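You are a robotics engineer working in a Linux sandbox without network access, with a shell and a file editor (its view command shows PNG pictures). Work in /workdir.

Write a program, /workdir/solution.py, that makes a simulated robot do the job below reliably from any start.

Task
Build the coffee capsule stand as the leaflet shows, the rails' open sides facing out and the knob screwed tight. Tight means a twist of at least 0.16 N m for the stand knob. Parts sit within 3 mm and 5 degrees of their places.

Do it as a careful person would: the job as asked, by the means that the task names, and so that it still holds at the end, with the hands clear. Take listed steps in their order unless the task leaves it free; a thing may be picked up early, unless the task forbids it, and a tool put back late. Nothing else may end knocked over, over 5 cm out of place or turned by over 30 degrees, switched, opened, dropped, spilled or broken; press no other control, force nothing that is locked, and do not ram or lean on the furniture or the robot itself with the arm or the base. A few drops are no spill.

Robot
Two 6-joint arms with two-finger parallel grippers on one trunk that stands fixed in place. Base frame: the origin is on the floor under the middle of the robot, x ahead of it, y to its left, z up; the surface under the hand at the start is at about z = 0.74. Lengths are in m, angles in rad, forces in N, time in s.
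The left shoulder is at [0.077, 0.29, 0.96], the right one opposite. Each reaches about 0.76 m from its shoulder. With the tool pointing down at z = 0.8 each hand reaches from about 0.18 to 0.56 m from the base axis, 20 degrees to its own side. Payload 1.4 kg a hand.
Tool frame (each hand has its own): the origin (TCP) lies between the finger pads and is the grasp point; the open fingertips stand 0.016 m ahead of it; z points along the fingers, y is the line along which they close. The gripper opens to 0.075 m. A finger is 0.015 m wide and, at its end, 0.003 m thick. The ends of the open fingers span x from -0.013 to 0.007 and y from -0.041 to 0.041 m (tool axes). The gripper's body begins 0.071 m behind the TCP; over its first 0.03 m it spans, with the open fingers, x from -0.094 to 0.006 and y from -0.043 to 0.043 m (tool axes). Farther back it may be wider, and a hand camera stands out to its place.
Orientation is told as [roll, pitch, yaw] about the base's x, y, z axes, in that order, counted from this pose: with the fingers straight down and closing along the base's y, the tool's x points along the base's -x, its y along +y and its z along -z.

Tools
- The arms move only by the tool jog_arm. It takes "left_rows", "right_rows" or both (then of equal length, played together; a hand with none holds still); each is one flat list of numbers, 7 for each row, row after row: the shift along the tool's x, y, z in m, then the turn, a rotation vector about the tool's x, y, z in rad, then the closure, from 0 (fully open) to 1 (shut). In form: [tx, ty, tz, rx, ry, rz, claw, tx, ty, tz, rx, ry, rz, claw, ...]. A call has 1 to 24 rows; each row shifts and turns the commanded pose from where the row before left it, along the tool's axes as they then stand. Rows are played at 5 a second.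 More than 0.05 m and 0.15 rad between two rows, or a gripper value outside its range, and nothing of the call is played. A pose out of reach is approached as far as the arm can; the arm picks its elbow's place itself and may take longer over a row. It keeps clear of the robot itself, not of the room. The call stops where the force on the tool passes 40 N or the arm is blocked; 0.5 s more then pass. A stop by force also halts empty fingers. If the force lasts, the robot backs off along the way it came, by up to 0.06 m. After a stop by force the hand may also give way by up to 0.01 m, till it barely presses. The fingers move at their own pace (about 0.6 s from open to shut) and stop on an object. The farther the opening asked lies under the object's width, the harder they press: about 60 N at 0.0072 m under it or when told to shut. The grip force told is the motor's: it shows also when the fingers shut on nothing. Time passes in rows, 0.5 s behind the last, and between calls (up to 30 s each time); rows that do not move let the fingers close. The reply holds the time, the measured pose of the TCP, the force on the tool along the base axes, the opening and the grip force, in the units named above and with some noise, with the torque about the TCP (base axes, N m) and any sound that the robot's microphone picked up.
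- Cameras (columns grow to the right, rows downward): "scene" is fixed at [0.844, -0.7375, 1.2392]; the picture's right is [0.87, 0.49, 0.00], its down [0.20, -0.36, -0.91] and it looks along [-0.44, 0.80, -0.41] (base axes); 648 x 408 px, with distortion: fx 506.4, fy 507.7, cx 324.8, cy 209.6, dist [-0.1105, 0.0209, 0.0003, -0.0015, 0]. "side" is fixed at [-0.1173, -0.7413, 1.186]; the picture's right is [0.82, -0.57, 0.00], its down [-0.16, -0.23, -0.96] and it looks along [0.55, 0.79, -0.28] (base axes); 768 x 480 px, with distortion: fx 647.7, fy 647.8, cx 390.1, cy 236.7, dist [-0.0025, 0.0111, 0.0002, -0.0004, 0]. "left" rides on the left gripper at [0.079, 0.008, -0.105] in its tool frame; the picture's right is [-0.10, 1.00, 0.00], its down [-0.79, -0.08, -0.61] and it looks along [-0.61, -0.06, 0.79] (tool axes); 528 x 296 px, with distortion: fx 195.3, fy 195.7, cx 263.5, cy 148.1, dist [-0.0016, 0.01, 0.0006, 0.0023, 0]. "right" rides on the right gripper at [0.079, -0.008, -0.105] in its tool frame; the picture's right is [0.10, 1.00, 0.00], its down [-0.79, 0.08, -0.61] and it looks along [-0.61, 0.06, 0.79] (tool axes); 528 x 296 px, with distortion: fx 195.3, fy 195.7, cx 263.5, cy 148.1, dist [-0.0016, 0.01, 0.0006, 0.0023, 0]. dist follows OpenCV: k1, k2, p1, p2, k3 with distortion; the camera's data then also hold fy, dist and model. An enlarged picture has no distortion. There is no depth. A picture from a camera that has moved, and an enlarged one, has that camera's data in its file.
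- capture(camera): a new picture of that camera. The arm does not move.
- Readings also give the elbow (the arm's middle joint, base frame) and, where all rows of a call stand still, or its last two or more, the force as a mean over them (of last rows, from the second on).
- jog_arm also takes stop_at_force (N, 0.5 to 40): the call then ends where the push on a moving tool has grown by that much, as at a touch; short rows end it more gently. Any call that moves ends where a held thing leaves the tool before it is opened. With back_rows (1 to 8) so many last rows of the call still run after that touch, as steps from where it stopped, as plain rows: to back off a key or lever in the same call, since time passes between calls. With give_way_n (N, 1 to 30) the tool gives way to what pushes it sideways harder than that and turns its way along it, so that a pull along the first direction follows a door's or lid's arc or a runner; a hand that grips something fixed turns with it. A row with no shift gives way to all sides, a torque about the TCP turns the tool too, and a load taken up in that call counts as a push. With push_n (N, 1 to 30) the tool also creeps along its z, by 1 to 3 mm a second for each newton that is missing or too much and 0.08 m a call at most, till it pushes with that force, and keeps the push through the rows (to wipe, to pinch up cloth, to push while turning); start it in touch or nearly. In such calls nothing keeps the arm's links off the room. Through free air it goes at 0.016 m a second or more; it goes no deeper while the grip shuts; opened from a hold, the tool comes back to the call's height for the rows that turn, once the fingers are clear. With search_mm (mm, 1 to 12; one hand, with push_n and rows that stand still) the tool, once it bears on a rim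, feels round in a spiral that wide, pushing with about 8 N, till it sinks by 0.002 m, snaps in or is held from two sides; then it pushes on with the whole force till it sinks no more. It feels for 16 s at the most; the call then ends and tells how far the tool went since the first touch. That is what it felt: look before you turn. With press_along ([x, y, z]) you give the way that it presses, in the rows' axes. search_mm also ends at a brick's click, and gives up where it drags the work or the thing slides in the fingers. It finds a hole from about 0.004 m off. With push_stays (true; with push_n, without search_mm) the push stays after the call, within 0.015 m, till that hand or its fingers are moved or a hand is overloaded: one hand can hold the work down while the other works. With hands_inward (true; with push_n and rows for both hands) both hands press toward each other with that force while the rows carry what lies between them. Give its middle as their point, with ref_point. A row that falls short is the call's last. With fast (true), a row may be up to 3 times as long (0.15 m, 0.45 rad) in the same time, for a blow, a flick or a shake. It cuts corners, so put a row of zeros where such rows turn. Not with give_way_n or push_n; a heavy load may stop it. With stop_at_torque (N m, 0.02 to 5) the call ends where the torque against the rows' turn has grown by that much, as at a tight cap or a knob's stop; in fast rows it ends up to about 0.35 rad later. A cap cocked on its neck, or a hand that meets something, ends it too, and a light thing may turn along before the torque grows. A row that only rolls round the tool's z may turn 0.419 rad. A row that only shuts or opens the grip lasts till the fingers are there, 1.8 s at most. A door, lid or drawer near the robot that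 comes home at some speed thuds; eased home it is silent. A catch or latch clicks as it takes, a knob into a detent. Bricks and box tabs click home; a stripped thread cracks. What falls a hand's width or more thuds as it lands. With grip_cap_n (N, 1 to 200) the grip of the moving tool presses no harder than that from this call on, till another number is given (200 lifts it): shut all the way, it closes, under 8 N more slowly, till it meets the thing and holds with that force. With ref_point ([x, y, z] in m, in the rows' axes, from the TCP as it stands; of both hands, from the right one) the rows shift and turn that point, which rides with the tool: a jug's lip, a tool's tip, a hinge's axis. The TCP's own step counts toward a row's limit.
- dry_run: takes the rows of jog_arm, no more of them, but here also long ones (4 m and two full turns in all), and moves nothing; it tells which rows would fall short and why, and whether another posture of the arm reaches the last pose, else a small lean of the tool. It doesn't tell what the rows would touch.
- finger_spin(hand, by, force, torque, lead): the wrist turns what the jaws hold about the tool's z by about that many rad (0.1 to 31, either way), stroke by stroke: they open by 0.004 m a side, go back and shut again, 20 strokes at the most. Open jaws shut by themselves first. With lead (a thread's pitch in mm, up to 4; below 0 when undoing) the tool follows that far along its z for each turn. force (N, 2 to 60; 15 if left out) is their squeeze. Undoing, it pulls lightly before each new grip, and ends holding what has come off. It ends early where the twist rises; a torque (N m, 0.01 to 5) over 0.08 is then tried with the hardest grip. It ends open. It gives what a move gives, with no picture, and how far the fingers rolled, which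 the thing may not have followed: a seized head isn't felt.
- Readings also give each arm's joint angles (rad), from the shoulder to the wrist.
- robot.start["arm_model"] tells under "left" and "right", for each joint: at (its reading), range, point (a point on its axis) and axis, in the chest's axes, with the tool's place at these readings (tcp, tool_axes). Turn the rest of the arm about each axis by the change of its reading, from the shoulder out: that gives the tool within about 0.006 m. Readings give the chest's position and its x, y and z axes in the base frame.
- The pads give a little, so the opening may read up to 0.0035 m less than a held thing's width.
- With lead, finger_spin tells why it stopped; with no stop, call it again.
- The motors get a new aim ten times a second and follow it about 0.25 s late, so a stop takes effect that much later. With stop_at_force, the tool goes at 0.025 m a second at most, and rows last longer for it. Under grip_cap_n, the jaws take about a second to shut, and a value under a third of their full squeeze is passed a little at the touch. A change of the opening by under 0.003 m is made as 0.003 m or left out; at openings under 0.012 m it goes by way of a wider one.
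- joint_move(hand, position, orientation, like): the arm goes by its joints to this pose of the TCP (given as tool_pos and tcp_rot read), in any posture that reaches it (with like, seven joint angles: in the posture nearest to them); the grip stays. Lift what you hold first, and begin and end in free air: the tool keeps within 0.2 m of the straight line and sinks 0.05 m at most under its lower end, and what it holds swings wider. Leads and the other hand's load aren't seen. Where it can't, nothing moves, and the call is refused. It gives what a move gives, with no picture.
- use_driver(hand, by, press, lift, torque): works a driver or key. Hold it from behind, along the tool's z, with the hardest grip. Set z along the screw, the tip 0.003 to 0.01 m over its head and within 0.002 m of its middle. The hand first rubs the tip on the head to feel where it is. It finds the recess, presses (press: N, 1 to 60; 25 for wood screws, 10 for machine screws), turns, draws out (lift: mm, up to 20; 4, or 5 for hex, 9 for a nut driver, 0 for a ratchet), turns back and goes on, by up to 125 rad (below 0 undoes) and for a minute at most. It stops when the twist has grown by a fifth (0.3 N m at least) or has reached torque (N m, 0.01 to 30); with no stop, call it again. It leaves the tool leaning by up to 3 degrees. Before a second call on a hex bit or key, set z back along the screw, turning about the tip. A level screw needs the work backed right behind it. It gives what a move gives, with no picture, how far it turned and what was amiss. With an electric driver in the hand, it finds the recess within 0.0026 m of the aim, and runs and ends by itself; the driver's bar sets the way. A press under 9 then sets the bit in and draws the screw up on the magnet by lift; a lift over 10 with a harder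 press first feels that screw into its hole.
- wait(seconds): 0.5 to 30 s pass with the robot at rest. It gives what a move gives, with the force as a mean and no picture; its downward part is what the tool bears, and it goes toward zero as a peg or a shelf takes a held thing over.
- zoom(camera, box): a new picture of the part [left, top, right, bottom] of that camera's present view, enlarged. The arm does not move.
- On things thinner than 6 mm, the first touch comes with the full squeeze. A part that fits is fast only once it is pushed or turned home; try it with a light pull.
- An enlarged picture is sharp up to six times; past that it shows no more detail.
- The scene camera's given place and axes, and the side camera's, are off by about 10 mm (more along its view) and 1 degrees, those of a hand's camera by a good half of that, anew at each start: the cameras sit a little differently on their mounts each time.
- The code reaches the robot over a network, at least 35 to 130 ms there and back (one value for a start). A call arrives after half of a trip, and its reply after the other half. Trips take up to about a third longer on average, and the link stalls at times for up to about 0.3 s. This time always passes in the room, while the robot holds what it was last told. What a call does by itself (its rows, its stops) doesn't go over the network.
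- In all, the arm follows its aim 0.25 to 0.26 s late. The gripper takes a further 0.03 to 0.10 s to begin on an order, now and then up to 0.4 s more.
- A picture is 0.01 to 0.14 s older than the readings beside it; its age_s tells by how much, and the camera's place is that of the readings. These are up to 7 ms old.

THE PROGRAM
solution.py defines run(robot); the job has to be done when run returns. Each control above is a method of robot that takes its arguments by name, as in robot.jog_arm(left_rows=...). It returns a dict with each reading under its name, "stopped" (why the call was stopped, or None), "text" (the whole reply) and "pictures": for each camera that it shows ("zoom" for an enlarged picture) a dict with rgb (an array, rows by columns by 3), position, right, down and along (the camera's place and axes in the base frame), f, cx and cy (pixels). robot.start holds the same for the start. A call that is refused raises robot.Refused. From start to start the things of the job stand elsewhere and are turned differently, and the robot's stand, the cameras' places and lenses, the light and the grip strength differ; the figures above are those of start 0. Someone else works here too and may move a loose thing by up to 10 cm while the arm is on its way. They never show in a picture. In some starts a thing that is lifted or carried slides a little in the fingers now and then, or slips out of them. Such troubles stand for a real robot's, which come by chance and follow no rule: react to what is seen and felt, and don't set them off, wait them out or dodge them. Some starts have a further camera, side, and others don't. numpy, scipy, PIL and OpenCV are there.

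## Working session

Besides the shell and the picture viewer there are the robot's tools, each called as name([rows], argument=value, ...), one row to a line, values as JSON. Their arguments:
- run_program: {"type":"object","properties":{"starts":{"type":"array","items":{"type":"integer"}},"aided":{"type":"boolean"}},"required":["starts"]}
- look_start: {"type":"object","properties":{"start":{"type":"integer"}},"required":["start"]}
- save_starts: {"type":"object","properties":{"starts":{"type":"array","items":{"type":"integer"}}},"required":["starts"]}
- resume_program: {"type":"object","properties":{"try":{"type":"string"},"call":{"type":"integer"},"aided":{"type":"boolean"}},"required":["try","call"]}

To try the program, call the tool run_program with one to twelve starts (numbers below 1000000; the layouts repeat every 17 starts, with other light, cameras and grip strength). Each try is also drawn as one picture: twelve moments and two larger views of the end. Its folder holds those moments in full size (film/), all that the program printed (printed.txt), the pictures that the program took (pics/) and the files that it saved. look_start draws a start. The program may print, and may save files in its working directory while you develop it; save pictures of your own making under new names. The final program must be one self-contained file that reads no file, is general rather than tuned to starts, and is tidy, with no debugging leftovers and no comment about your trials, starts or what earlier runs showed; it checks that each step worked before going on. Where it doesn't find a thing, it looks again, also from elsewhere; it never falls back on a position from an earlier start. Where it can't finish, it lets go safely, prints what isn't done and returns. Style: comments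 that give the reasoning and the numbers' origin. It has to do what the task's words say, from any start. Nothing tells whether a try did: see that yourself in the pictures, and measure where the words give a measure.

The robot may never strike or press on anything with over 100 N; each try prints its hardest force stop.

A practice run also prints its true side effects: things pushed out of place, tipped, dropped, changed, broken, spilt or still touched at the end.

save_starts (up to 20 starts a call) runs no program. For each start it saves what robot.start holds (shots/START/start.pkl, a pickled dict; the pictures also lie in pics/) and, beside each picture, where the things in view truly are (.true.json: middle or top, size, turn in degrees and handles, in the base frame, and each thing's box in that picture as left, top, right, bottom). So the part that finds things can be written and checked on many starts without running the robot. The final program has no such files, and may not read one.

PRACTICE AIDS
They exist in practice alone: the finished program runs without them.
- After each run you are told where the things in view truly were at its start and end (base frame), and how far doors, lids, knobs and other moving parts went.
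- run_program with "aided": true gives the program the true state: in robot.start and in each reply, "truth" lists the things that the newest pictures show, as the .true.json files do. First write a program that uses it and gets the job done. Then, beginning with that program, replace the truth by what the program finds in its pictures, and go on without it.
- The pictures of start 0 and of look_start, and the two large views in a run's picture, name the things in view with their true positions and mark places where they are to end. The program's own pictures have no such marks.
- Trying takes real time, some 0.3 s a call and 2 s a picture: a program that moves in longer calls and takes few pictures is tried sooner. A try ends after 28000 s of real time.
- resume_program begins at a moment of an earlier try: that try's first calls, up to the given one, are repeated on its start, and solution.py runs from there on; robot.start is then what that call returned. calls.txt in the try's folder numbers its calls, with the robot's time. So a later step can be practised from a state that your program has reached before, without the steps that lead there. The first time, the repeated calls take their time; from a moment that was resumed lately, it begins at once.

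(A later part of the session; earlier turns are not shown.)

```bash
cd /workdir/dev && cat h_job.py
```

```text
# ---------------------------------------------------------------------------
# The job, in the leaflet's order
# ---------------------------------------------------------------------------

RUNNING_GRIP = 18       # N; the knob slips in it at about 0.2 N m, which spares the thread
TIGHT = 0.16            # N m, from the task
ENOUGH = 1.4 * TIGHT    # as measured, which is uncertain by about 0.03 N m
UPRIGHT = 2 * DEG       # a rail that leans less than this drops back on its shoulders


def inward_lean(rail, slot):
    return np.arcsin(rail.pose[:3, 2] @ slot.pose[:3, 0])


class Job(Hands):
    def __init__(self, robot):
        super().__init__(robot)
        self.twist, self.at_hand = 0.0, None

    def seats(self, part):
        """Where the part may go. A rail's open side, its -x, faces away from the rod."""
        if part in self.rails:
            slots = [Body("slot", None, frame(R=R) @ frame([-SLOT_RADIUS, 0, PLATE + RAIL_HALF]), self.black)
                     for R in turned(0, 90)]
            return [s for s in slots if not any(r.seat and norm(r.place - s.place) < 0.02 for r in self.rails)]
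        height = {self.ring: RING_SEAT, self.black: BLACK_SEAT, self.cream: CREAM_SEAT, self.knob: KNOB_START}[part]
        if part is self.cream:
            return [Body("seat", None, upright(height * UP, bearing_of(self.black.local[:3, 0]) + k * np.pi / 2),
                         self.foot) for k in range(4)]
        return [Body("seat", None, frame(height * UP, R), self.foot) for R in turned(0, 30)]

    def sits_in(self, part, seat):
        """Within the task's 3 mm and 5 degrees, less a margin for the measurement.

        A rail may still lean toward the rod, till the cream disc is due.
        """
        miss = offset(seat.pose, part.pose)
        if part is self.knob:
            return self.on_rod(part) and (miss[2] < -1 * MM or tilt_of(part.pose) < 4.5 * DEG)
        if part in self.rails and not self.cream.seat:
            shoulders = apply(part.pose, -RAIL_HALF * UP) - apply(seat.pose, -RAIL_HALF * UP)
            return norm(shoulders) < 3.5 * MM and norm(miss[3:]) < 12 * DEG and inward_lean(part, seat) > -4 * DEG
        if self.on_rod(part):
            miss[:2] = 0
        if part in (self.ring, self.black):
            miss[3:] = tilt_of(part.pose), 0, 0
        return norm(miss[:3]) < 2.5 * MM and norm(miss[3:]) < 4.5 * DEG

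    def build_in(self, part):
        """Counts the part as built in, if it is in one of its seats."""
        part.seat = None
        seat = next((s for s in self.seats(part) if self.sits_in(part, s)), None)
        if seat:
            self.suppose(part, seat)
        else:
            part.put(part.pose)
        return seat is not None

    def suppose(self, part, seat):
        """Takes the part to be right in the seat, but for the play that it has there."""
        part.put(part.pose, seat.parent)
        part.seat = seat
        if part is self.knob:
            part.local = frame(part.local[2, 3] * UP)
        elif part not in self.rails:
            part.local = frame(seat.local[:3, 3], part.local[:3, :3])
        elif abs(inward_lean(part, seat)) < UPRIGHT:
            part.local = seat.local

    def inspect(self, arm, part=None):
        """From a hand's width off, checks the stand, its rails and the part that was just let go."""
        heading, height = arm.toward(self.foot.place), 0.235 if part is self.cream or self.cream.seat else 0.175
        views = [frame(self.foot.place - back * level(heading) + height * UP, attitude(heading, 18 * DEG))
                 for back in (0.1, 0.13, 0.16, 0.2)]
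        self.travel(arm, next((T for T in views if arm.slack(T) > 0.015), views[-1]))
        arm.grip(WIDE_OPEN)
        if part:
            part.seat = None
            self.suppose(part, min(self.seats(part), key=lambda s: norm(s.place - part.place)))
        if part is None or part in self.rails:
            self.sight_stand(arm)
        # Once the cream disc is known to be on, the rails are captive.
        checked = {r: spread(1, 0.5, 1, 2) for r in self.rails if r.seat and (part is self.cream or not self.cream.seat)}
        if part:
            checked[part] = spread(2 if part in self.rails else 0.2, 3, 2, 5)
        if checked:
            main = part or min(checked, key=lambda r: norm(r.place - arm.camera.place))
            closer = np.vstack([p.outline for p in (checked if main in self.rails else [main])])
            traces = self.sight(arm, main, checked[main], closer, self.looseness() | checked, least=-1)
            for p in checked:
                hidden = p is not part and sum(len(t.points) for t in traces if t.body is p) < 60
                if not (hidden or share_met(traces, p) > 0.55) or not self.build_in(p):
                    p.lose()
        for p in checked:
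            if not p.seat:
                raise Trouble(f"the {p.name} is not in its seat")

    def sight_stand(self, arm):
        # Loaded on one side, the black disc rocks by up to 3 degrees and takes the rails along.
        top, loose = self.top(), {p: 3 * doubt for p, doubt in self.looseness().items()}
        if top is self.black:
            with contextlib.suppress(Trouble):
                return self.sight(arm, top, loose[top], others=loose, least=0.85)
            self.find_turn(arm)
        try:
            return self.sight(arm, top, loose[top], others=loose, least=0.45)
        except Trouble:
            self.foot.lose()
            raise

    def find_turn(self, arm):
        """The carousel may have spun. The disc's outline repeats every 45 degrees, so the rails count too."""
        riders = [p for p in self.parts if p.rides_on(self.black)]
        view, scene, start, turns = arm.picture(self.foot.outline), self.scene(arm), self.black.local, []
        fine = np.arange(-3, 3.1, 1.5) * DEG
        for coarse in np.arange(-180, 180, 7.5) * DEG:
            self.black.local = upright((0, 0, 0), coarse) @ start
            support = sum(Trace(view, p, scene).support(view.edge_odds[3], np.array([self.spun(p.pose, a) for a in fine]))
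                          for p in riders)
            turns.append((support.max() - 0.02 * abs(coarse), coarse + fine[support.argmax()]))
        self.black.local = upright((0, 0, 0), max(turns)[1]) @ start

    def top(self):
        """What the stand is best told by."""
        return next((disc for disc in (self.cream, self.black) if disc.seat), self.foot)

    def find_stand(self):
        top = self.top()
        probe, local = Part(top.name, top.shape, top.colour, top.rests), frame() if top is self.foot else top.local
        probe.last_pose = (self.board.pose if self.foot.last_pose is None else self.foot.last_pose) @ local
        if not self.search(probe, self.busy, height=local[2, 3]):
            raise Hopeless("the stand is nowhere to be seen")
        self.foot.put(upright([*probe.place[:2], BOARD_Z], bearing_of((probe.pose @ inv(local))[:3, 0])))
        loose = self.looseness() | {self.foot: spread(3, 0.01, 0.01, 0.01)}
        self.sight(self.busy, top, loose[top], others=loose, least=0.45)

    def spun(self, T, angle):
        """T turned round the rod."""
        return upright(self.foot.place, angle) @ frame(-self.foot.place) @ T

    def arc(self, T, angle):
        return [self.spun(T, a) for a in np.linspace(0, angle, int(abs(angle) / 0.125) + 2)[1:]]

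    def turn_to_front(self, slot):
        """The turn after which the slot faces the right arm, which fetches the rails."""
        return wrap(self.right.toward(self.foot.place) - bearing_of(slot.pose[:3, 0]))

    def sweep(self, slot, slots):
        """How far to turn a rail in that slot, so that it and the next free slot flank the front."""
        behind = [wrap(self.turn_to_front(slot) - self.turn_to_front(s)) for s in slots if s is not slot]
        nearest = min(behind, key=lambda angle: abs(angle - 10 * DEG))
        return self.turn_to_front(slot) - np.sign(nearest) * 45 * DEG

    def turn_carousel(self, arm, angle):
        """The black disc runs on its bearing, so a rail in its slot serves as a crank."""
        arm.relax()
        arm.move(*self.arc(raised(arm.pose, -2 * MM), angle))
        self.black.local = upright((0, 0, 0), angle) @ self.black.local

    def bring_slot_round(self):
        """Takes a rail that is already in and turns a free slot toward the front by it."""
        wanted = min(map(self.turn_to_front, self.seats(self.rails[0])), key=abs, default=-45 * DEG)
        angles = np.copysign(np.clip(abs(wanted), 25 * DEG, np.array([90, 70, 45, 25]) * DEG), wanted)
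        cranks = [r for r in self.rails if r.seat]
        for angle, rail in itertools.product(dict.fromkeys([*angles, -angles[2]]), cranks):
            plan = self.plan(rail, [rail], 0, lambda start: self.arc(start.pose, angle))
            if plan:
                arm, hold, _ = plan
                self.grasp(arm, rail, hold)
                self.turn_carousel(arm, angle)
                self.let_go(arm)
                self.withdraw(arm)
                return self.inspect(arm, rail)
        raise Trouble("no free slot can be reached")

    def stand_up(self, rail):
        """The fingers go down astride the rod and open against the tabs of two opposite rails."""
        def astride(height):
            return frame(self.foot.place + height * UP - R @ PAD, R)

        options = []
        for arm, side, askew, lean in itertools.product(self.arms, (-90, 90), (-15, 0, 15), range(25, 56, 5)):
            R = attitude(bearing_of(rail.pose[:3, 0]) + (side + askew) * DEG, lean * DEG)
            options.append((self.strain(arm, astride(ROD_TOP + 0.025)) + abs(askew) / 15, arm, R))
        cost, arm, R = min(options, key=lambda option: option[0])
        if cost == np.inf:
            return self.bring_slot_round()
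        if arm is not self.busy:
            self.inspect(arm)       # from close by, too little of the board shows to place a hand
        arm.grip(40)
        self.travel(arm, astride(ROD_TOP + 0.02))
        for height in (ROD_TOP + 0.005, ROD_TOP - 0.012):
            loose = self.looseness()
            self.sight(arm, self.foot, loose[self.foot], others=loose, least=0.3)
            arm.settle(astride(height), across=1 * MM)
        # The fingertips are now just over the tabs. A light grip finds the rod and centres the hand.
        arm.grip(0, 8)
        if not 5 < arm.opening < 12:
            arm.grip(40)
            raise Trouble("the rod is not between the fingers")
        arm.relax()
        arm.grip(17)        # 3.5 mm off the rod, and as much off a leaning rail
        between_tabs = raised(arm.pose, astride(CREAM_SEAT + 6 * MM)[2, 3] - arm.pose[2, 3])
        arm.shift(offset(arm.pose, between_tabs))
        arm.settle(between_tabs, across=1.5 * MM)
        if offset(arm.pose, between_tabs)[2] < -4 * MM:
            raise Trouble("the fingers do not get between the rails")
        arm.relax()
        for gap in (40, 63):        # the backs of the fingers end 1 mm short of upright rails
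            arm.grip(gap, 10)
        self.withdraw(arm)
        self.inspect(arm)

    def mount(self, part):
        """One try at getting the part from where it lies into its seat."""
        part.last_pose = part.pose
        goals, depth = self.seats(part), TAB
        if part in (self.ring, self.black):
            # These two are on the rod once they are past its shoulder, 10 mm under its top.
            for goal in goals:
                goal.local[2, 3] = ROD_TOP - 0.018
        if part not in self.rails:
            depth = ROD_TOP - goals[0].local[2, 3]
        rise = depth + 0.02
        sweeping = (part in self.rails and len(goals) > 1
                    and self.plan(part, goals, rise, lambda slot: self.arc(slot.pose, self.sweep(slot, goals))))
        plan = sweeping or self.plan(part, goals, rise)
        if not plan:
            return self.make_reachable(part)
        arm, hold, goal = plan
        self.grasp(arm, part, hold)
        self.carry(arm, raised(goal.pose, rise))
        if part is self.knob:
            self.start_thread(arm, goal, depth)
            return self.screw(arm)
        sag = self.insert(arm, goal, depth)
        if sweeping:
            self.turn_carousel(arm, self.sweep(goal, goals))
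        if part in (self.ring, self.black):
            self.slide_down(arm, sag)
        else:
            self.let_go(arm)
        self.withdraw(arm)
        self.inspect(arm, part)

    def slide_down(self, arm, sag):
        """Leads the part down till the rod nears the gripper's body, 73 mm behind the pads.

        From there the rod guides it to its seat.
        """
        part = arm.load
        height = ROD_TOP - part.grip[2] - min(0.07 / np.cos(lean_of(arm.pose)), 0.1)
        yaw = bearing_of(part.pose[:3, 0])
        while height < ROD_TOP - 0.02:
            goal = upright(self.foot.place + height * UP, yaw)
            T = goal @ inv(part.local)
            if arm.slack(T) > 0.005 and self.clearance(arm, T, [part, self.foot], part.width + TAKE_GAP) > 6 * MM:
                self.lower(arm, goal, sag, 0.012)
                break
            height += 0.005
        self.let_go(arm, TAKE_GAP)
        part.put(upright(part.place, yaw))

    def ready(self, part):
        """Tells if the part is a rail that can be taken from a holder."""
        return part in self.rails and self.in_holder(part.pose) and bool(self.picks(part, self.working_holds(part)))

    def make_reachable(self, part):
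        """No one hold serves both ends, so either the part or its seat has to be moved first."""
        part.failures += 1
        if self.ready(part):
            return self.bring_slot_round()
        picks = self.makeshift_picks(part)
        if not picks:
            return self.shove(part)
        _, arm, hold = picks[0]
        self.grasp(arm, part, hold)
        self.put_aside(arm)
        if tilt_of(part.pose) > 5 * DEG:
            part.lose()

    # -- the knob --

    def knob_grip(self, heading, lean):
        return frame([*self.foot.place[:2], self.knob.place[2]]) @ hold_on(self.knob, heading, lean)

    def stroke_for(self, arm):
        """(half the stroke, lean): the widest turn about the rod that the leaning hand can make.

        An upright hand, which finger_spin would need, seldom reaches the top of the rod.
        """
        middle = arm.toward(self.foot.place)
        away = [self.knob, self.foot, self.cream, self.other(arm).hand, self.other(arm).wrist]
        for half, lean in itertools.product(np.arange(55, 14, -5) * DEG, np.array([35, 40, 45, 50]) * DEG):
            ends = [self.knob_grip(middle + k * half, lean) for k in (-1, 0, 1)]
            if all(arm.slack(T) > 0.02 and self.clearance(arm, T, away) > 0.008 for T in ends):
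                return half, lean
        return 0, 0

    def twist_read(self, arm):
        """The torque against a clockwise turn, with the wrist's own friction in it."""
        return float(arm.value("torque")[2])

    def sight_knob(self, arm):
        self.sight(arm, self.knob, spread(0.2, 1, 0.5, 0.01), others=self.looseness())

    def leave_knob(self, arm):
        self.let_go(arm, 12)
        self.knob.put(frame([*self.foot.place[:2], self.knob.place[2]]), self.foot)

    def start_thread(self, arm, goal, depth):
        """Sets the knob on the stud and turns it in the same grip, till it withstands a light pull."""
        for _ in range(3):
            self.insert(arm, goal, depth)
            T = frame([*self.foot.place[:2], self.knob.place[2]], goal.pose[:3, :3]) @ inv(self.knob.local)
            way = [T, *itertools.takewhile(lambda T: arm.slack(T) > 0.01, self.arc(T, -60 * DEG))]
            arm.move(*[arm.linkage.pressing(T, 1.5) for T in way])
            arm.move(arm.linkage.pressing(way[-1], -2.5))
            caught = self.knob.place[2] < BOARD_Z + ROD_TOP + 1 * MM
            if caught:
                self.leave_knob(arm)
                return self.rise(arm)
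            arm.move(raised(T, 0.015))
        raise Trouble("the knob's thread does not catch")

    def screw(self, arm):
        """Runs the knob down stroke by stroke, about six turns of a 1 mm thread, then tightens it."""
        arm = max(self.arms, key=lambda a: (self.stroke_for(a)[0], -self.stroke_for(a)[1], a is arm))
        (half, lean), middle = self.stroke_for(arm), arm.toward(self.foot.place)
        if not half:
            raise Trouble("no hand can turn the knob")
        arm.grip(self.knob.width + 12)
        self.travel(arm, raised(self.knob_grip(middle, lean), 0.025))
        # A look at both ends of the stroke, so that the hand circles the rod without pulling at it.
        for turn, height in ((0, 0.025), (0, 0), (-half, 0)):
            arm.move(*self.arc(raised(self.knob_grip(middle, lean), height), turn), speed=0.06)
            self.sight_knob(arm)
        heights, running, seated = [], [0.0], False
        while len(heights) < 14 or heights[-14] - heights[-1] > 0.7 * MM:
            # Toward the stroke's ends the stretched arm's friction swamps the twist, so the
            # tightening is done in the middle.
            start = middle + (15 * DEG if seated else half)
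            arm.move(*self.arc(self.knob_grip(heading_of(arm.pose), lean), wrap(start - heading_of(arm.pose))))
            self.sight_knob(arm)
            heights.append(self.knob.local[2, 3])
            arm.settle(self.knob_grip(start, lean), across=1 * MM)
            self.close_on(arm, self.knob, RUNNING_GRIP)
            if seated:
                self.twist, seated = self.tighten(arm, np.clip(np.median(running), 0.05, 0.1)), False
            else:
                way = self.arc(self.knob_grip(start, lean), -2 * half)
                seated = self.run_down(arm, way, heights[-1] < KNOB_SEAT + 1.2 * MM, running)
            self.leave_knob(arm)
            if self.twist > ENOUGH:
                self.withdraw(arm)
                return self.inspect(arm, self.knob)
        raise Trouble("the knob does not run down its thread")

    def run_down(self, arm, way, near_seat, running):
        """One stroke; tells if the knob met its seat. The torques read on the way are added to running.

        Near the seat the stroke goes in pieces, to end soon after the twist has risen.
        """
        for piece in np.array_split(way, min(8, len(way)) if near_seat else 1):
            arm.move(*[arm.linkage.pressing(T, 0.7) for T in piece], rest=2)
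            if near_seat and self.twist_read(arm) > 0.14:
                return True
            running.append(self.twist_read(arm))
        return False

    def tighten(self, arm, friction):
        """Winds the soft wrist up a little at a time, to well over the twist asked for. Returns that twist.

        The hand presses down meanwhile, or the foot would turn on the mat at about 0.3 N m.
        friction is what the torque read while the knob ran free. One reading scatters by
        0.06 N m, so the mean of four counts.
        """
        arm.relax()
        arm.grip(0, 55)
        T, twists, most, wanted = arm.pose, [0.0] * 4, 0.0, 1.75 * TIGHT
        last_heading = heading_of(T) - 40 * DEG
        while len(twists) < 36 and most < wanted and wrap(heading_of(T) - last_heading) > 0:
            T = self.arc(T, -np.clip(wanted + 0.08 - twists[-1], 0, 0.36) / Linkage.STIFFNESS[-1])[-1]
            arm.move(arm.linkage.pressing(T, 4), speed=0.04, rest=3)
            twists.append(self.twist_read(arm) - friction)
            most = max(most, np.mean(twists[-4:]))
        arm.relax()
        arm.grip(0, RUNNING_GRIP)
        return most

    # -- the whole --

    def to_do(self):
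        return [p for p in self.parts[1:] if not p.seat or (p is self.knob and self.twist < ENOUGH)]

    def next_part(self):
        """The rails may go in any order. One that has fallen is easier to get once the others are
        gone, so it waits, unless it lies against the stand.
        """
        def delay(rail):
            if rail.known and self.in_holder(rail.pose):
                return 0 if self.ready(rail) else 3
            if rail.known and self.makeshift_picks(rail):
                return np.sign(norm((rail.outline - self.foot.place)[:, :2]).min() - 0.07)
            return 3

        part = self.to_do()[0]
        if part in self.rails:
            return min((r for r in self.rails if not r.seat), key=lambda r: delay(r) + r.failures // 2)
        return part

    def advance(self):
        """Finds what is lost, then goes at the next part that is not yet built in."""
        if not self.foot.known:
            self.find_stand()
        # Large things first: once known, their hubs and rims can't be taken for the small ones.
        for lost in sorted(self.parts, key=lambda p: -p.shape.radius):
            if not lost.known:
                near_stand = lost.last_pose is not None and norm((lost.last_pose[:3, 3] - self.foot.place)[:2]) < 0.06
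                likely = [lost.last_pose, *(seat.pose for seat in self.seats(lost)[:4])]
                self.search(lost, self.busy, likely if near_stand else ())
        part = self.at_hand = self.next_part()
        if not part.known:
            raise Hopeless(f"the {part.name} is nowhere to be seen")
        leaning = [rail for rail in self.rails if part is self.cream and inward_lean(rail, rail.seat) > UPRIGHT]
        if leaning:
            self.stand_up(leaning[0])
        elif not self.build_in(part):
            self.mount(part)
        elif part is self.knob:
            part.seat = None
            self.screw(self.busy)

    def empty(self, arm):
        """What is well down the rod, or on its thread, is let go there; all else is put aside."""
        part = arm.load
        depth = {self.ring: 0.015, self.black: 0.015, self.knob: 0.002}.get(part, np.inf)
        if arm.holding and not (self.on_rod(part) and part.place[2] < BOARD_Z + ROD_TOP - depth):
            with contextlib.suppress(Trouble):
                self.put_aside(arm)
            if arm.holding:
                try:
                    self.lay_down(arm)
                except Trouble:
                    self.lower(arm, raised(part.pose, -0.25), arm.lead, 0.01)
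        if arm.holding:
            self.let_go(arm)
            self.withdraw(arm)
        if part:
            part.lose()
            arm.load = None
        self.withdraw(arm)

    def recover(self):
        """Empties the hand, checks the stand and forgets the part, so that it is looked for afresh."""
        self.empty(self.busy)
        if self.at_hand in self.to_do():
            self.at_hand.failures += 1
            self.at_hand.lose()
        if self.foot.known:
            self.inspect(self.busy)

    def build(self):
        self.find_board()
        troubled = False
        for _ in range(45):
            try:
                if troubled:
                    self.recover()
                    troubled = False
                if not self.to_do():
                    return
                self.advance()
            except Trouble as trouble:
                print(f"Trying again: {trouble}.")
                troubled = True
        raise Trouble("too many tries have failed")

    def hands_off(self):
        with contextlib.suppress(Trouble):
            if self.busy.load:
                self.empty(self.busy)
        for arm in self.arms:
            with contextlib.suppress(Trouble):
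                self.park(arm)


def run(robot):
    job = Job(robot)
    try:
        job.build()
        print(f"The stand is built; the knob took {job.twist:.2f} N m.")
    except (Trouble, Hopeless) as trouble:
        print(f"Stopped, as {trouble}. Not done: " + ", ".join(p.name for p in job.to_do()))
    job.hands_off()
```

```bash
cd /workdir/dev && cat g_hands.py
```

```text
# ---------------------------------------------------------------------------
# Taking parts, carrying them and putting them down
# ---------------------------------------------------------------------------

FIRM_GRIP, RAIL_GRIP = 45, 30       # N; the rails' walls are thin
SWIVEL_GRIP = 8                     # N; lets a rail pivot between the pads, but not slide
TAKE_GAP, LEAVE_GAP = 16, 8         # mm by which the open jaws are wider than the part
SHOVE_GAP = 4                       # mm
BEST_LEAN = 35 * DEG                # gives reach, and lets the rod pass far between the fingers
WORKING_LEANS = np.array([10, 20, 25, 30, 35, 40, 45, 50]) * DEG    # the camera sees the part's foot
GROUND_LEANS = np.array([-30, -20, 0, 20, 35, 44]) * DEG    # neither gripper nor camera meets the mat
END_FOR_END = frame(R=np.diag([1.0, -1.0, -1.0]))           # leaves a rail as it is
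HANDY = np.array([-0.11, 0, 0])     # on the board: in front of the stand, where both arms reach well
# Between flat pads a part can slide along them, and pivot about the line of the jaws.
IN_HAND = np.array([2.5 * MM, 0.7 * MM, 2.5 * MM, 1.5 * DEG, 6 * DEG, 1.5 * DEG])


def hold_on(part, heading, lean):
    """The tool's pose in the part's frame."""
    R = attitude(heading, lean)
    return frame(part.grip - R @ PAD, R)


def top_end_held(in_hand):
    """A rail's pose in the hand, with the end that is nearer to the pads counted as its top."""
    return in_hand @ END_FOR_END if apply(inv(in_hand), PAD)[2] < 0 else in_hand


def firmly_held(rail):
    """The pads are wholly on its sides, or it would pivot at a touch; and its tab is in view."""
    x, _, z = apply(inv(rail.local), PAD) / MM
    return -7 < x < 4 and z < 51 and 0 < lean_of(inv(rail.local)) < 58 * DEG


def flattened(rail, pose):
    """Where a rail comes to lie that is let go at pose, one end on the board."""
    x = np.sign(pose[2, 0]) * UP
    z = unit(np.cross(x, pose[:3, 1]))
    return rail.resting(np.r_[pose[:2, 3], BOARD_Z], np.c_[x, np.cross(z, x), z])


def drawn_back(T, up, back):
    return frame(up * UP - back * level(heading_of(T))) @ T


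def swung(T, angle):
    """T leaning farther by angle, about the line through the pads."""
    return T @ frame(PAD, rot([0, -angle, 0])) @ frame(-PAD)


class Hands(Finder):
    # -- planning --

    def strain(self, arm, T):
        """How awkward a pose is: near the end of reach, or with the wrist turned or bent far."""
        slack = arm.slack(T)
        if slack < 0.012:
            return np.inf
        return (0.01 / slack + wrap(heading_of(T) - arm.toward(T[:3, 3])) ** 2 / 4
                + (lean_of(T) - BEST_LEAN) ** 2 + 4 * T[2, 1] ** 2)

    def room_at(self, arm, part, T, gap, ignore=()):
        """The hand's clearance at T from all but the part and the other arm, which will make way."""
        return self.clearance(arm, T, [part, self.room[0], self.other(arm).hand, self.other(arm).wrist, *ignore], gap)

    def over_ground(self, arm, T, gap):
        room = self.room[0]
        cloud = np.vstack([hand_shape(gap).cloud, arm.wrist.shape.cloud])
        return room.shape.distance(apply(inv(room.pose) @ T, cloud)).min()

    def picks(self, part, holds, arms=None, pose=None):
        """(cost, arm, hold) for those of the (cost, hold) that can be had, the cheapest first."""
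        picks, gap, pose = [], part.width + TAKE_GAP, part.pose if pose is None else pose
        leeway = (5 if part in self.rails else 3) * MM
        for arm, (cost, hold) in itertools.product(arms or self.arms, holds):
            T = pose @ hold
            cost += self.strain(arm, raised(T, 0.04)) if T[2, 2] < -0.5 else np.inf
            if cost < np.inf:
                # The grip may go a little higher, to keep twice the arm's jitter off the board.
                lack = max(0, 2 * MM - self.over_ground(arm, T, gap))
                T = raised(T, lack)
                room = self.room_at(arm, part, T, gap) if lack < leeway and arm.slack(T) > 0.008 else 0
                if room > 2 * MM:
                    picks.append((cost + 3 * MM / room, arm, inv(pose) @ T))
        return sorted(picks, key=lambda pick: pick[0])

    def working_holds(self, part):
        """(cost, hold). A rail is better held deep, so that it may slide a little."""
        if part in self.rails:
            return [(cost, raised(hold_on(part, heading, lean), -deeper))
                    for heading in (0, np.pi) for lean in WORKING_LEANS for cost, deeper in ((0.6, 0), (0, 14 * MM))]
        return [(0, hold_on(part, heading, lean)) for heading in np.arange(0, 360, 15) * DEG for lean in WORKING_LEANS]

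    def can_leave_rail(self, arm, T):
        """The arm has the reach to take the fingers off over the rail's top, or backward."""
        return max(arm.slack(drawn_back(T, *way)) for way in ((0.07, 0), (0.01, 0.03))) > 0.008

    def plan(self, part, goals, rise, onward=lambda goal: []):
        """(arm, hold, goal) to take the part to rise over one of the goals, or None.

        onward gives the further poses of the part that the same hold has to reach from a goal.
        """
        best, least, gap = None, np.inf, part.width + LEAVE_GAP
        for cost, arm, hold in self.picks(part, self.working_holds(part)):
            for goal in goals if cost < least else ():
                end, later = raised(goal.pose @ hold, 4 * MM), [T @ hold for T in onward(goal)]
                total = cost + sum(self.strain(arm, T) for T in [raised(goal.pose, rise) @ hold, *later[-1:]])
                room = min(self.room_at(arm, part, end, gap), self.over_ground(arm, end, gap)) if total < least else 0
                if room > 3 * MM and total + 3 * MM / room < least:
                    turning = [p for p in self.parts if p.rides_on(self.foot)]
                    if (all(self.room_at(arm, part, T, gap, turning) > 6 * MM for T in later)
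                            and (part not in self.rails or self.can_leave_rail(arm, [end, *later][-1]))):
                        best, least = (arm, hold, goal), total + 3 * MM / room
        return best

    def rail_holds(self, rail, headings, leans):
        """(cost, hold) at several places along the rail: the nearer to an end, the cheaper."""
        return [(-slide / 50, end @ raised(hold_on(rail, heading * DEG, lean * DEG), slide * MM))
                for end, slide, heading, lean in itertools.product((frame(), END_FOR_END), (12, 0, -14, -28),
                                                                   headings, leans)]

    def swivel_picks(self, rail, pose=None):
        """Picks after which the rail can be stood on its tab, the camera clearing the mat.

        The right arm alone reaches the holders.
        """
        holds = [(cost + 3 * abs(lean_of(inv(top_end_held(inv(hold)))) - BEST_LEAN), hold)
                 for cost, hold in self.rail_holds(rail, [0], range(-55, 90, 10)) if self.can_swivel(inv(hold))]
        return self.picks(rail, holds, [self.right], pose)

    def can_swivel(self, in_hand):
        hold = inv(top_end_held(in_hand))
        lowest = apply(hold, self.right.wrist.shape.cloud)[:, 2].min() + RAIL_HALF + TAB
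        return hold[1, 1] > 0 and -65 * DEG < lean_of(hold) < 92 * DEG and lowest > 8 * MM

    def makeshift_picks(self, part):
        """Picks from all sides: the cheaper, the nearer to upright the part can be set down."""
        leans = np.arange(-175, 180, 10)
        if part in self.rails:
            return self.swivel_picks(part) or self.picks(part, self.rail_holds(part, [0, 180], leans))
        return self.picks(part, [(3 * np.min(wrap(lean - GROUND_LEANS) ** 2), hold_on(part, heading, lean))
                                 for heading in np.arange(0, 360, 15) * DEG for lean in leans * DEG])

    def elbow_room(self, part, places):
        """How far, seen from above, each of the places is from all other things."""
        obstacles = np.vstack([apply(b.pose, b.shape.cloud) for b in self.things() if b is not part])
        return KDTree(obstacles[:, :2]).query(places[..., :2])[0]

    def landing(self, arm, leans, swings=(0,), suits=lambda pose: True):
        """A pose at which the load rests on a free patch of the mat, near the front if possible.

        The hand has the first of the leans that serves, and room to swing by each of swings.
        """
        part, spots = arm.load, grid(np.arange(-0.15, 0.07, 0.03), np.arange(-0.27, 0.28, 0.03))
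        room = self.elbow_room(part, self.board.place + spots)
        costs = 2 * norm(spots - HANDY) + 0.08 / (room + 0.001)
        for lean in leans:
            options = []
            for k, turn in itertools.product(np.flatnonzero(room > 0.035), np.arange(-105, 106, 15) * DEG):
                place = self.board.place + spots[k]
                pose = part.resting(place, attitude(arm.toward(place) + turn, lean) @ part.local[:3, :3])
                options.append((costs[k] + self.strain(arm, pose @ inv(part.local)), pose))
            for cost, pose in sorted(options, key=lambda option: option[0]):
                hands = [swung(pose @ inv(part.local), swing) for swing in swings]
                if (cost < np.inf and (self.ground(apply(pose, 1.2 * part.shape.cloud)) == BOARD_Z).all()
                        and all(min(arm.slack(T), arm.slack(raised(T, 0.03))) > 0.012 for T in hands)
                        and self.room_at(arm, None, pose @ inv(part.local), None) > 0.012
                        and all(self.room_at(arm, part, T, part.width + LEAVE_GAP) > 0.012 for T in hands)
                        and suits(pose)):
                    return pose
        raise Trouble(f"there is no room to put the {part.name} down")

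    # -- doing --

    def sight(self, arm, part, doubt=IN_HAND, closer=None, others=None, least=0.65):
        """Measures the part anew; other parts ({part: spread}) may have shifted as well.

        The enlarged picture shows the part, or else the points given as closer. At least
        that share of its edges has to be met. A poor fit is taken as the start of a new one,
        since it may have brought other edges into view.
        """
        parts = {**(others or {}), part: doubt}
        bodies = [arm.hand, *parts]
        views = [arm.picture(), arm.picture(part.outline if closer is None else closer)]
        best, traces = [b.local for b in bodies], None
        for _ in range(3):
            tried = self.measure(arm, views, parts)
            if share_met(tried, part) > least:
                best, traces, least = [b.local for b in bodies], tried, share_met(tried, part) + 0.05
            if least > 0.9:
                break
        for body, local in zip(bodies, best):
            body.local = local
        if traces is None:
            raise Trouble(f"the {part.name} is not where it should be")
        self.learn(arm, traces)
        return traces

    def close_on(self, arm, part, force):
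        arm.grip(0, force)
        part.put(part.pose, arm.hand)
        part.seat, arm.load = None, part
        self.check_grip(arm)

    def check_grip(self, arm):
        if not arm.holding:
            raise Trouble(f"the {arm.load.name} is not in the fingers")

    def approach(self, arm, T):
        """Between tall neighbours the hand goes down in stages, and finds its bearings at each."""
        stages = [T]
        while self.room_at(arm, None, stages[0], None) < 0.012 and arm.slack(raised(stages[0], 0.04)) > 0.012:
            stages.insert(0, raised(stages[0], 0.04))
        self.travel(arm, stages[0])
        for here, there in itertools.pairwise(stages):
            self.look(arm)
            arm.settle(here, across=2 * MM, height=5 * MM)
            arm.shift(offset(here, there), rest=1)

    def grasp(self, arm, part, hold):
        """The part is looked at twice on the way in, as someone may have moved it meanwhile."""
        arm.grip(part.width + TAKE_GAP)
        self.approach(arm, raised(part.pose @ hold, 0.04))
        tilt = 0.7 if tilt_of(part.pose) < 3 * DEG else 5
        self.sight(arm, part, spread(3, 1, tilt, 4))
        arm.move(raised(part.pose @ hold, 0.02), raised(part.pose @ hold, 7 * MM), speed=0.06)
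        self.sight(arm, part, spread(2, 1, tilt, 2))
        arm.settle(part.pose @ hold, across=1 * MM, height=0.8 * MM)
        self.close_on(arm, part, RAIL_GRIP if part in self.rails else FIRM_GRIP)

    def on_rod(self, part):
        """This near the axis and under the rod's top, a part can only have the rod in its hole."""
        x, y, z = part.place - self.foot.place
        return part not in self.rails and np.hypot(x, y) < 0.012 and z < ROD_TOP

    def lift(self, arm):
        """Straight up, out of a holder or a slot, or off the rod."""
        over_rod = BOARD_Z + ROD_TOP + 0.015 - arm.load.place[2]
        self.rise(arm, over_rod if self.on_rod(arm.load) else min(0.025, over_rod))
        self.check_grip(arm)
        if self.on_rod(arm.load):
            raise Trouble(f"the {arm.load.name} does not come off the rod")

    def carry(self, arm, goal):
        self.lift(arm)
        self.sight(arm, arm.load)
        self.travel(arm, goal @ inv(arm.load.local))
        self.check_grip(arm)

    def lower(self, arm, goal, sag, stride=5 * MM):
        """Takes the load down to goal, or till it bears with about 3 N. Returns the height left.

        sag is the aim's lead in free air. The trim against friction is bounded, or it would
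        wind up against the rod and drag the foot.
        """
        trim, bound = np.zeros(6), spread(2, 0, 0.5, 0.5)
        for _ in range(40):
            miss = offset(arm.pose, goal @ inv(arm.load.local))
            if miss[2] > -1 * MM or arm.lead[2] < min(sag[2], 5 * MM) - 11 * MM:
                break
            step = miss + sag + trim - arm.lead
            step[2] = -np.clip(-miss[2], 3 * MM, stride)
            trim = np.clip(trim + 0.4 * miss, -bound, bound)
            arm.shift(step)
            self.check_grip(arm)
        return arm.load.place[2] - goal[2, 3]

    def looseness(self):
        """How the stand may have shifted: the foot can slide, the discs can turn and rock."""
        discs = {disc: spread(0.1, 0.1, 0.7, 3) for disc in (self.black, self.cream) if disc.seat}
        return {self.foot: spread(0.7, 0.01, 0.01, 0.01)} | discs

    def sight_over(self, arm):
        """Measures the load together with the stand below it."""
        outline = arm.load.outline
        traces = self.sight(arm, arm.load, closer=np.vstack([outline, outline - 0.03 * UP]), others=self.looseness())
        stand = [t for t in traces if t.body.rides_on(self.foot)]
        if sum(len(t.points) for t in stand) > 60 and share_met(stand) < 0.4:
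            raise Trouble("the stand is not where it was")

    def line_up(self, arm, goal, depth):
        """Brings the load to 3 mm over the first touch. If it has shifted in the fingers it may be
        touching already, so it is lifted clear and looked at afresh.
        """
        part, steady = arm.load, 0
        for _ in range(6):
            before = apply(part.local, part.bottom)
            self.sight_over(arm)
            bottom = apply(part.local, part.bottom)
            if goal.parent is self.black and not firmly_held(part):
                raise Trouble("the rail has slid too far in the fingers")
            if norm(bottom - before) > 4 * MM:
                steady = 0
                self.rise(arm, goal.place[2] + depth + 0.012 - part.place[2])
                arm.move(raised(goal.pose, depth + 0.012) @ inv(part.local), speed=0.05)
            else:
                steady += 1
                arm.settle(raised(goal.pose, depth + 6 * MM / steady) @ inv(part.local), bottom)
                if steady == 2:
                    return
        raise Trouble(f"the {part.name} keeps shifting in the fingers")

    def insert(self, arm, goal, depth):
        """Lines the load up over goal, which lies depth under the first touch, and lowers it in.

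        Returns the sag, as lower takes it.
        """
        part = arm.load
        for _ in range(3):
            self.line_up(arm, goal, depth)
            sag = arm.lead
            # The fits leave 0.4 to 0.5 mm, less than the arm's jitter: a part that stands on
            # an edge is stirred under a light push till it drops in.
            for radius in (4.5 * MM, 6 * MM, None):
                if self.lower(arm, raised(goal.pose, -4 * MM), sag) < 5.5 * MM:
                    # The hand would get as far down if the load gave way in the fingers.
                    self.sight_over(arm)
                    miss = apply(part.pose, part.bottom) - apply(goal.pose, part.bottom)
                    if max(norm(miss[:2]), miss[2]) < 4 * MM:
                        return sag
                    break
                if radius:
                    touch = raised(goal.pose, part.place[2] - goal.place[2]) @ inv(part.local)
                    arm.wriggle(nudged(arm.reading_for(touch), sag), radius)
            self.rise(arm, goal.place[2] + depth + 0.015 - part.place[2])
        raise Trouble(f"the {part.name} does not go in")

    def let_go(self, arm, gap=LEAVE_GAP):
        part = arm.load
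        arm.relax()
        part.put(part.pose)
        arm.load = None
        arm.grip(part.width + gap)

    def rise(self, arm, height=0.04):
        """Back up the way that the hand came down, as far as the arm allows."""
        ways = [T for T in steps(arm.pose, raised(arm.pose, height), 0.005, 1) if arm.slack(T) > 0.003]
        if ways and height > 0:
            arm.move(ways[-1], speed=0.05)

    def withdraw(self, arm):
        """Takes the empty fingers clear, straight up and back: a step to the side could topple a rail."""
        start, options = arm.pose, []
        for up in itertools.takewhile(lambda up: arm.slack(raised(start, up)) > 0.003, np.arange(0.01, 0.075, 0.015)):
            way = list(itertools.takewhile(lambda T: arm.slack(T) > 0.003,
                                           (drawn_back(start, up, back) for back in np.arange(0, 0.035, 0.01))))
            rooms = [self.clearance(arm, T) for T in way]
            # 15 mm of room is enough; of the ways that give it, the plain 4 cm rise is the best.
            options += [(abs(up - 0.04) + 0.02 * k - 30 * min(room, 0.015), way[0], way[k])
                        for k, room in enumerate(rooms) if min(rooms[:k + 1]) > rooms[0] - 1 * MM]
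        if options:
            arm.move(*min(options, key=lambda option: option[0])[1:], speed=0.05)

    def swivel(self, arm):
        """Gives a rail that was picked up lying the usual hold.

        Its tab is pressed on the mat, which keeps it upright while the hand swings round it.
        """
        rail = arm.load
        lean = lean_of(inv(rail.local))
        stand = self.landing(arm, [lean], np.linspace(0, BEST_LEAN - lean, 5))
        self.travel(arm, raised(stand, 0.02) @ inv(rail.local))
        for _ in range(8):
            self.sight(arm, rail, 1.5 * IN_HAND)
            swing = np.clip(BEST_LEAN - lean_of(inv(rail.local)), -30 * DEG, 30 * DEG)
            if abs(swing) < 6 * DEG:
                return
            arm.settle(raised(stand, 6 * MM) @ inv(rail.local), across=3 * MM, height=2 * MM)
            self.lower(arm, raised(stand, -0.012), arm.lead)
            pose, T = rail.pose, arm.pose
            arm.grip(0, SWIVEL_GRIP)
            arm.move(*[arm.linkage.pressing(swung(T, angle), 4.5) for angle in np.linspace(0, swing, 8)], rest=2)
            rail.put(pose, arm.hand)
            arm.grip(0, RAIL_GRIP)
            arm.move(raised(arm.pose, 0.012))
        raise Trouble("the rail does not pivot in the fingers")

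    def into_holder(self, arm):
        rail = arm.load
        others = [p for p in self.parts if p.known and p is not rail]
        slots = [Body("slot", None, frame((12 * MM + RAIL_HALF) * UP), holder) for holder in self.holders
                 if all(norm((p.outline - holder.place)[:, :2]).min() > 0.035 for p in others)]
        for slot in sorted(slots, key=lambda s: self.strain(arm, s.pose @ inv(rail.local))):
            T = slot.pose @ inv(rail.local)
            if (min(arm.slack(T), arm.slack(raised(T, 0.03))) > 0.01
                    and self.room_at(arm, rail, T, rail.width + TAKE_GAP) > 4 * MM):
                self.travel(arm, raised(T, 0.03))
                return self.insert(arm, slot, TAB)
        raise Trouble("no free holder can be reached")

    def lay_down(self, arm):
        """As nearly upright as the hold allows; a rail flat, and so that it can be swivelled next."""
        part = arm.load
        lean, suits = lean_of(inv(part.local)), lambda pose: True
        if part in self.rails:
            lean, suits = wrap(lean - np.pi / 2, np.pi), lambda pose: self.swivel_picks(part, flattened(part, pose))
        leans = sorted([np.clip(lean, *GROUND_LEANS[[0, -1]]), *GROUND_LEANS], key=lambda x: abs(wrap(x - lean)))
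        rest = self.landing(arm, leans, suits=suits)
        self.travel(arm, raised(rest, 0.025) @ inv(part.local))
        self.look(arm)
        self.lower(arm, raised(rest, -2 * MM), arm.lead)

    def put_aside(self, arm):
        """Leaves the load where it is easy to take again: a rail in a holder, if it can be."""
        part = arm.load
        self.lift(arm)
        with contextlib.suppress(Trouble):
            self.sight(arm, part)
        if part in self.rails and arm is self.right and self.can_swivel(part.local):
            part.local = top_end_held(part.local)
            if not 15 * DEG < lean_of(inv(part.local)) < 50 * DEG:
                self.swivel(arm)
            self.into_holder(arm)
        else:
            self.lay_down(arm)
        self.let_go(arm)
        self.withdraw(arm)

    def shoves(self, part):
        """(cost, arm, from, to) for the nearly shut fingers to push the part 5 cm toward free room."""
        outline = part.outline
        middle, here = outline.mean(0), self.elbow_room(part, outline)
        for angle in np.arange(0, 360, 20) * DEG:
            way = level(angle)
            there = self.elbow_room(part, outline + np.array([0.02, 0.05])[:, None, None] * way)
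            crowding = np.exp(-there / 0.01).mean() - np.exp(-here / 0.01).mean()
            cost = 10 * crowding + 30 * norm(middle + 0.05 * way - self.board.place - HANDY)
            if part in self.rails:
                cost -= 5 * abs(way @ part.pose[:3, 0])     # on its narrow side, it is pushed over
            for arm, turn, lean in itertools.product(self.arms, np.arange(-90, 91, 45) * DEG, GROUND_LEANS[2:]):
                R = attitude(arm.toward(middle) + turn, lean)
                T = frame(middle - R @ PAD, R)
                T = raised(T, max(0, 3 * MM - self.over_ground(arm, T, SHOVE_GAP)))
                behind = (frame(-back * way) @ T for back in np.arange(0.015, 0.1, 0.005))
                start = next((T for T in behind if self.room_at(arm, None, T, SHOVE_GAP) > 5 * MM), None)
                if start is not None:
                    poses = [frame(ahead * way) @ start for ahead in np.linspace(0, 0.056, 5)]
                    strain = self.strain(arm, raised(start, 0.03)) + self.strain(arm, poses[-1])
                    if strain < np.inf and all(self.room_at(arm, part, T, SHOVE_GAP) > 2 * MM for T in poses):
                        yield cost + 0.3 * strain, arm, poses

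    def shove(self, part):
        """For a part that no hold fits: it is wedged in, on its narrow side, or turned awkwardly."""
        _, arm, poses = min(self.shoves(part), key=lambda shove: shove[0], default=(0, None, None))
        if arm is None:
            raise Trouble(f"the {part.name} can't be taken where it lies")
        arm.grip(SHOVE_GAP)
        self.approach(arm, raised(poses[0], 0.03))
        self.sight(arm, part, spread(3, 1, 5, 4))
        for T in poses:
            arm.shift(offset(arm.pose, T))
            arm.shift(offset(arm.pose, T)[2] * UP)
        arm.relax()
        self.rise(arm)
        part.lose()
```

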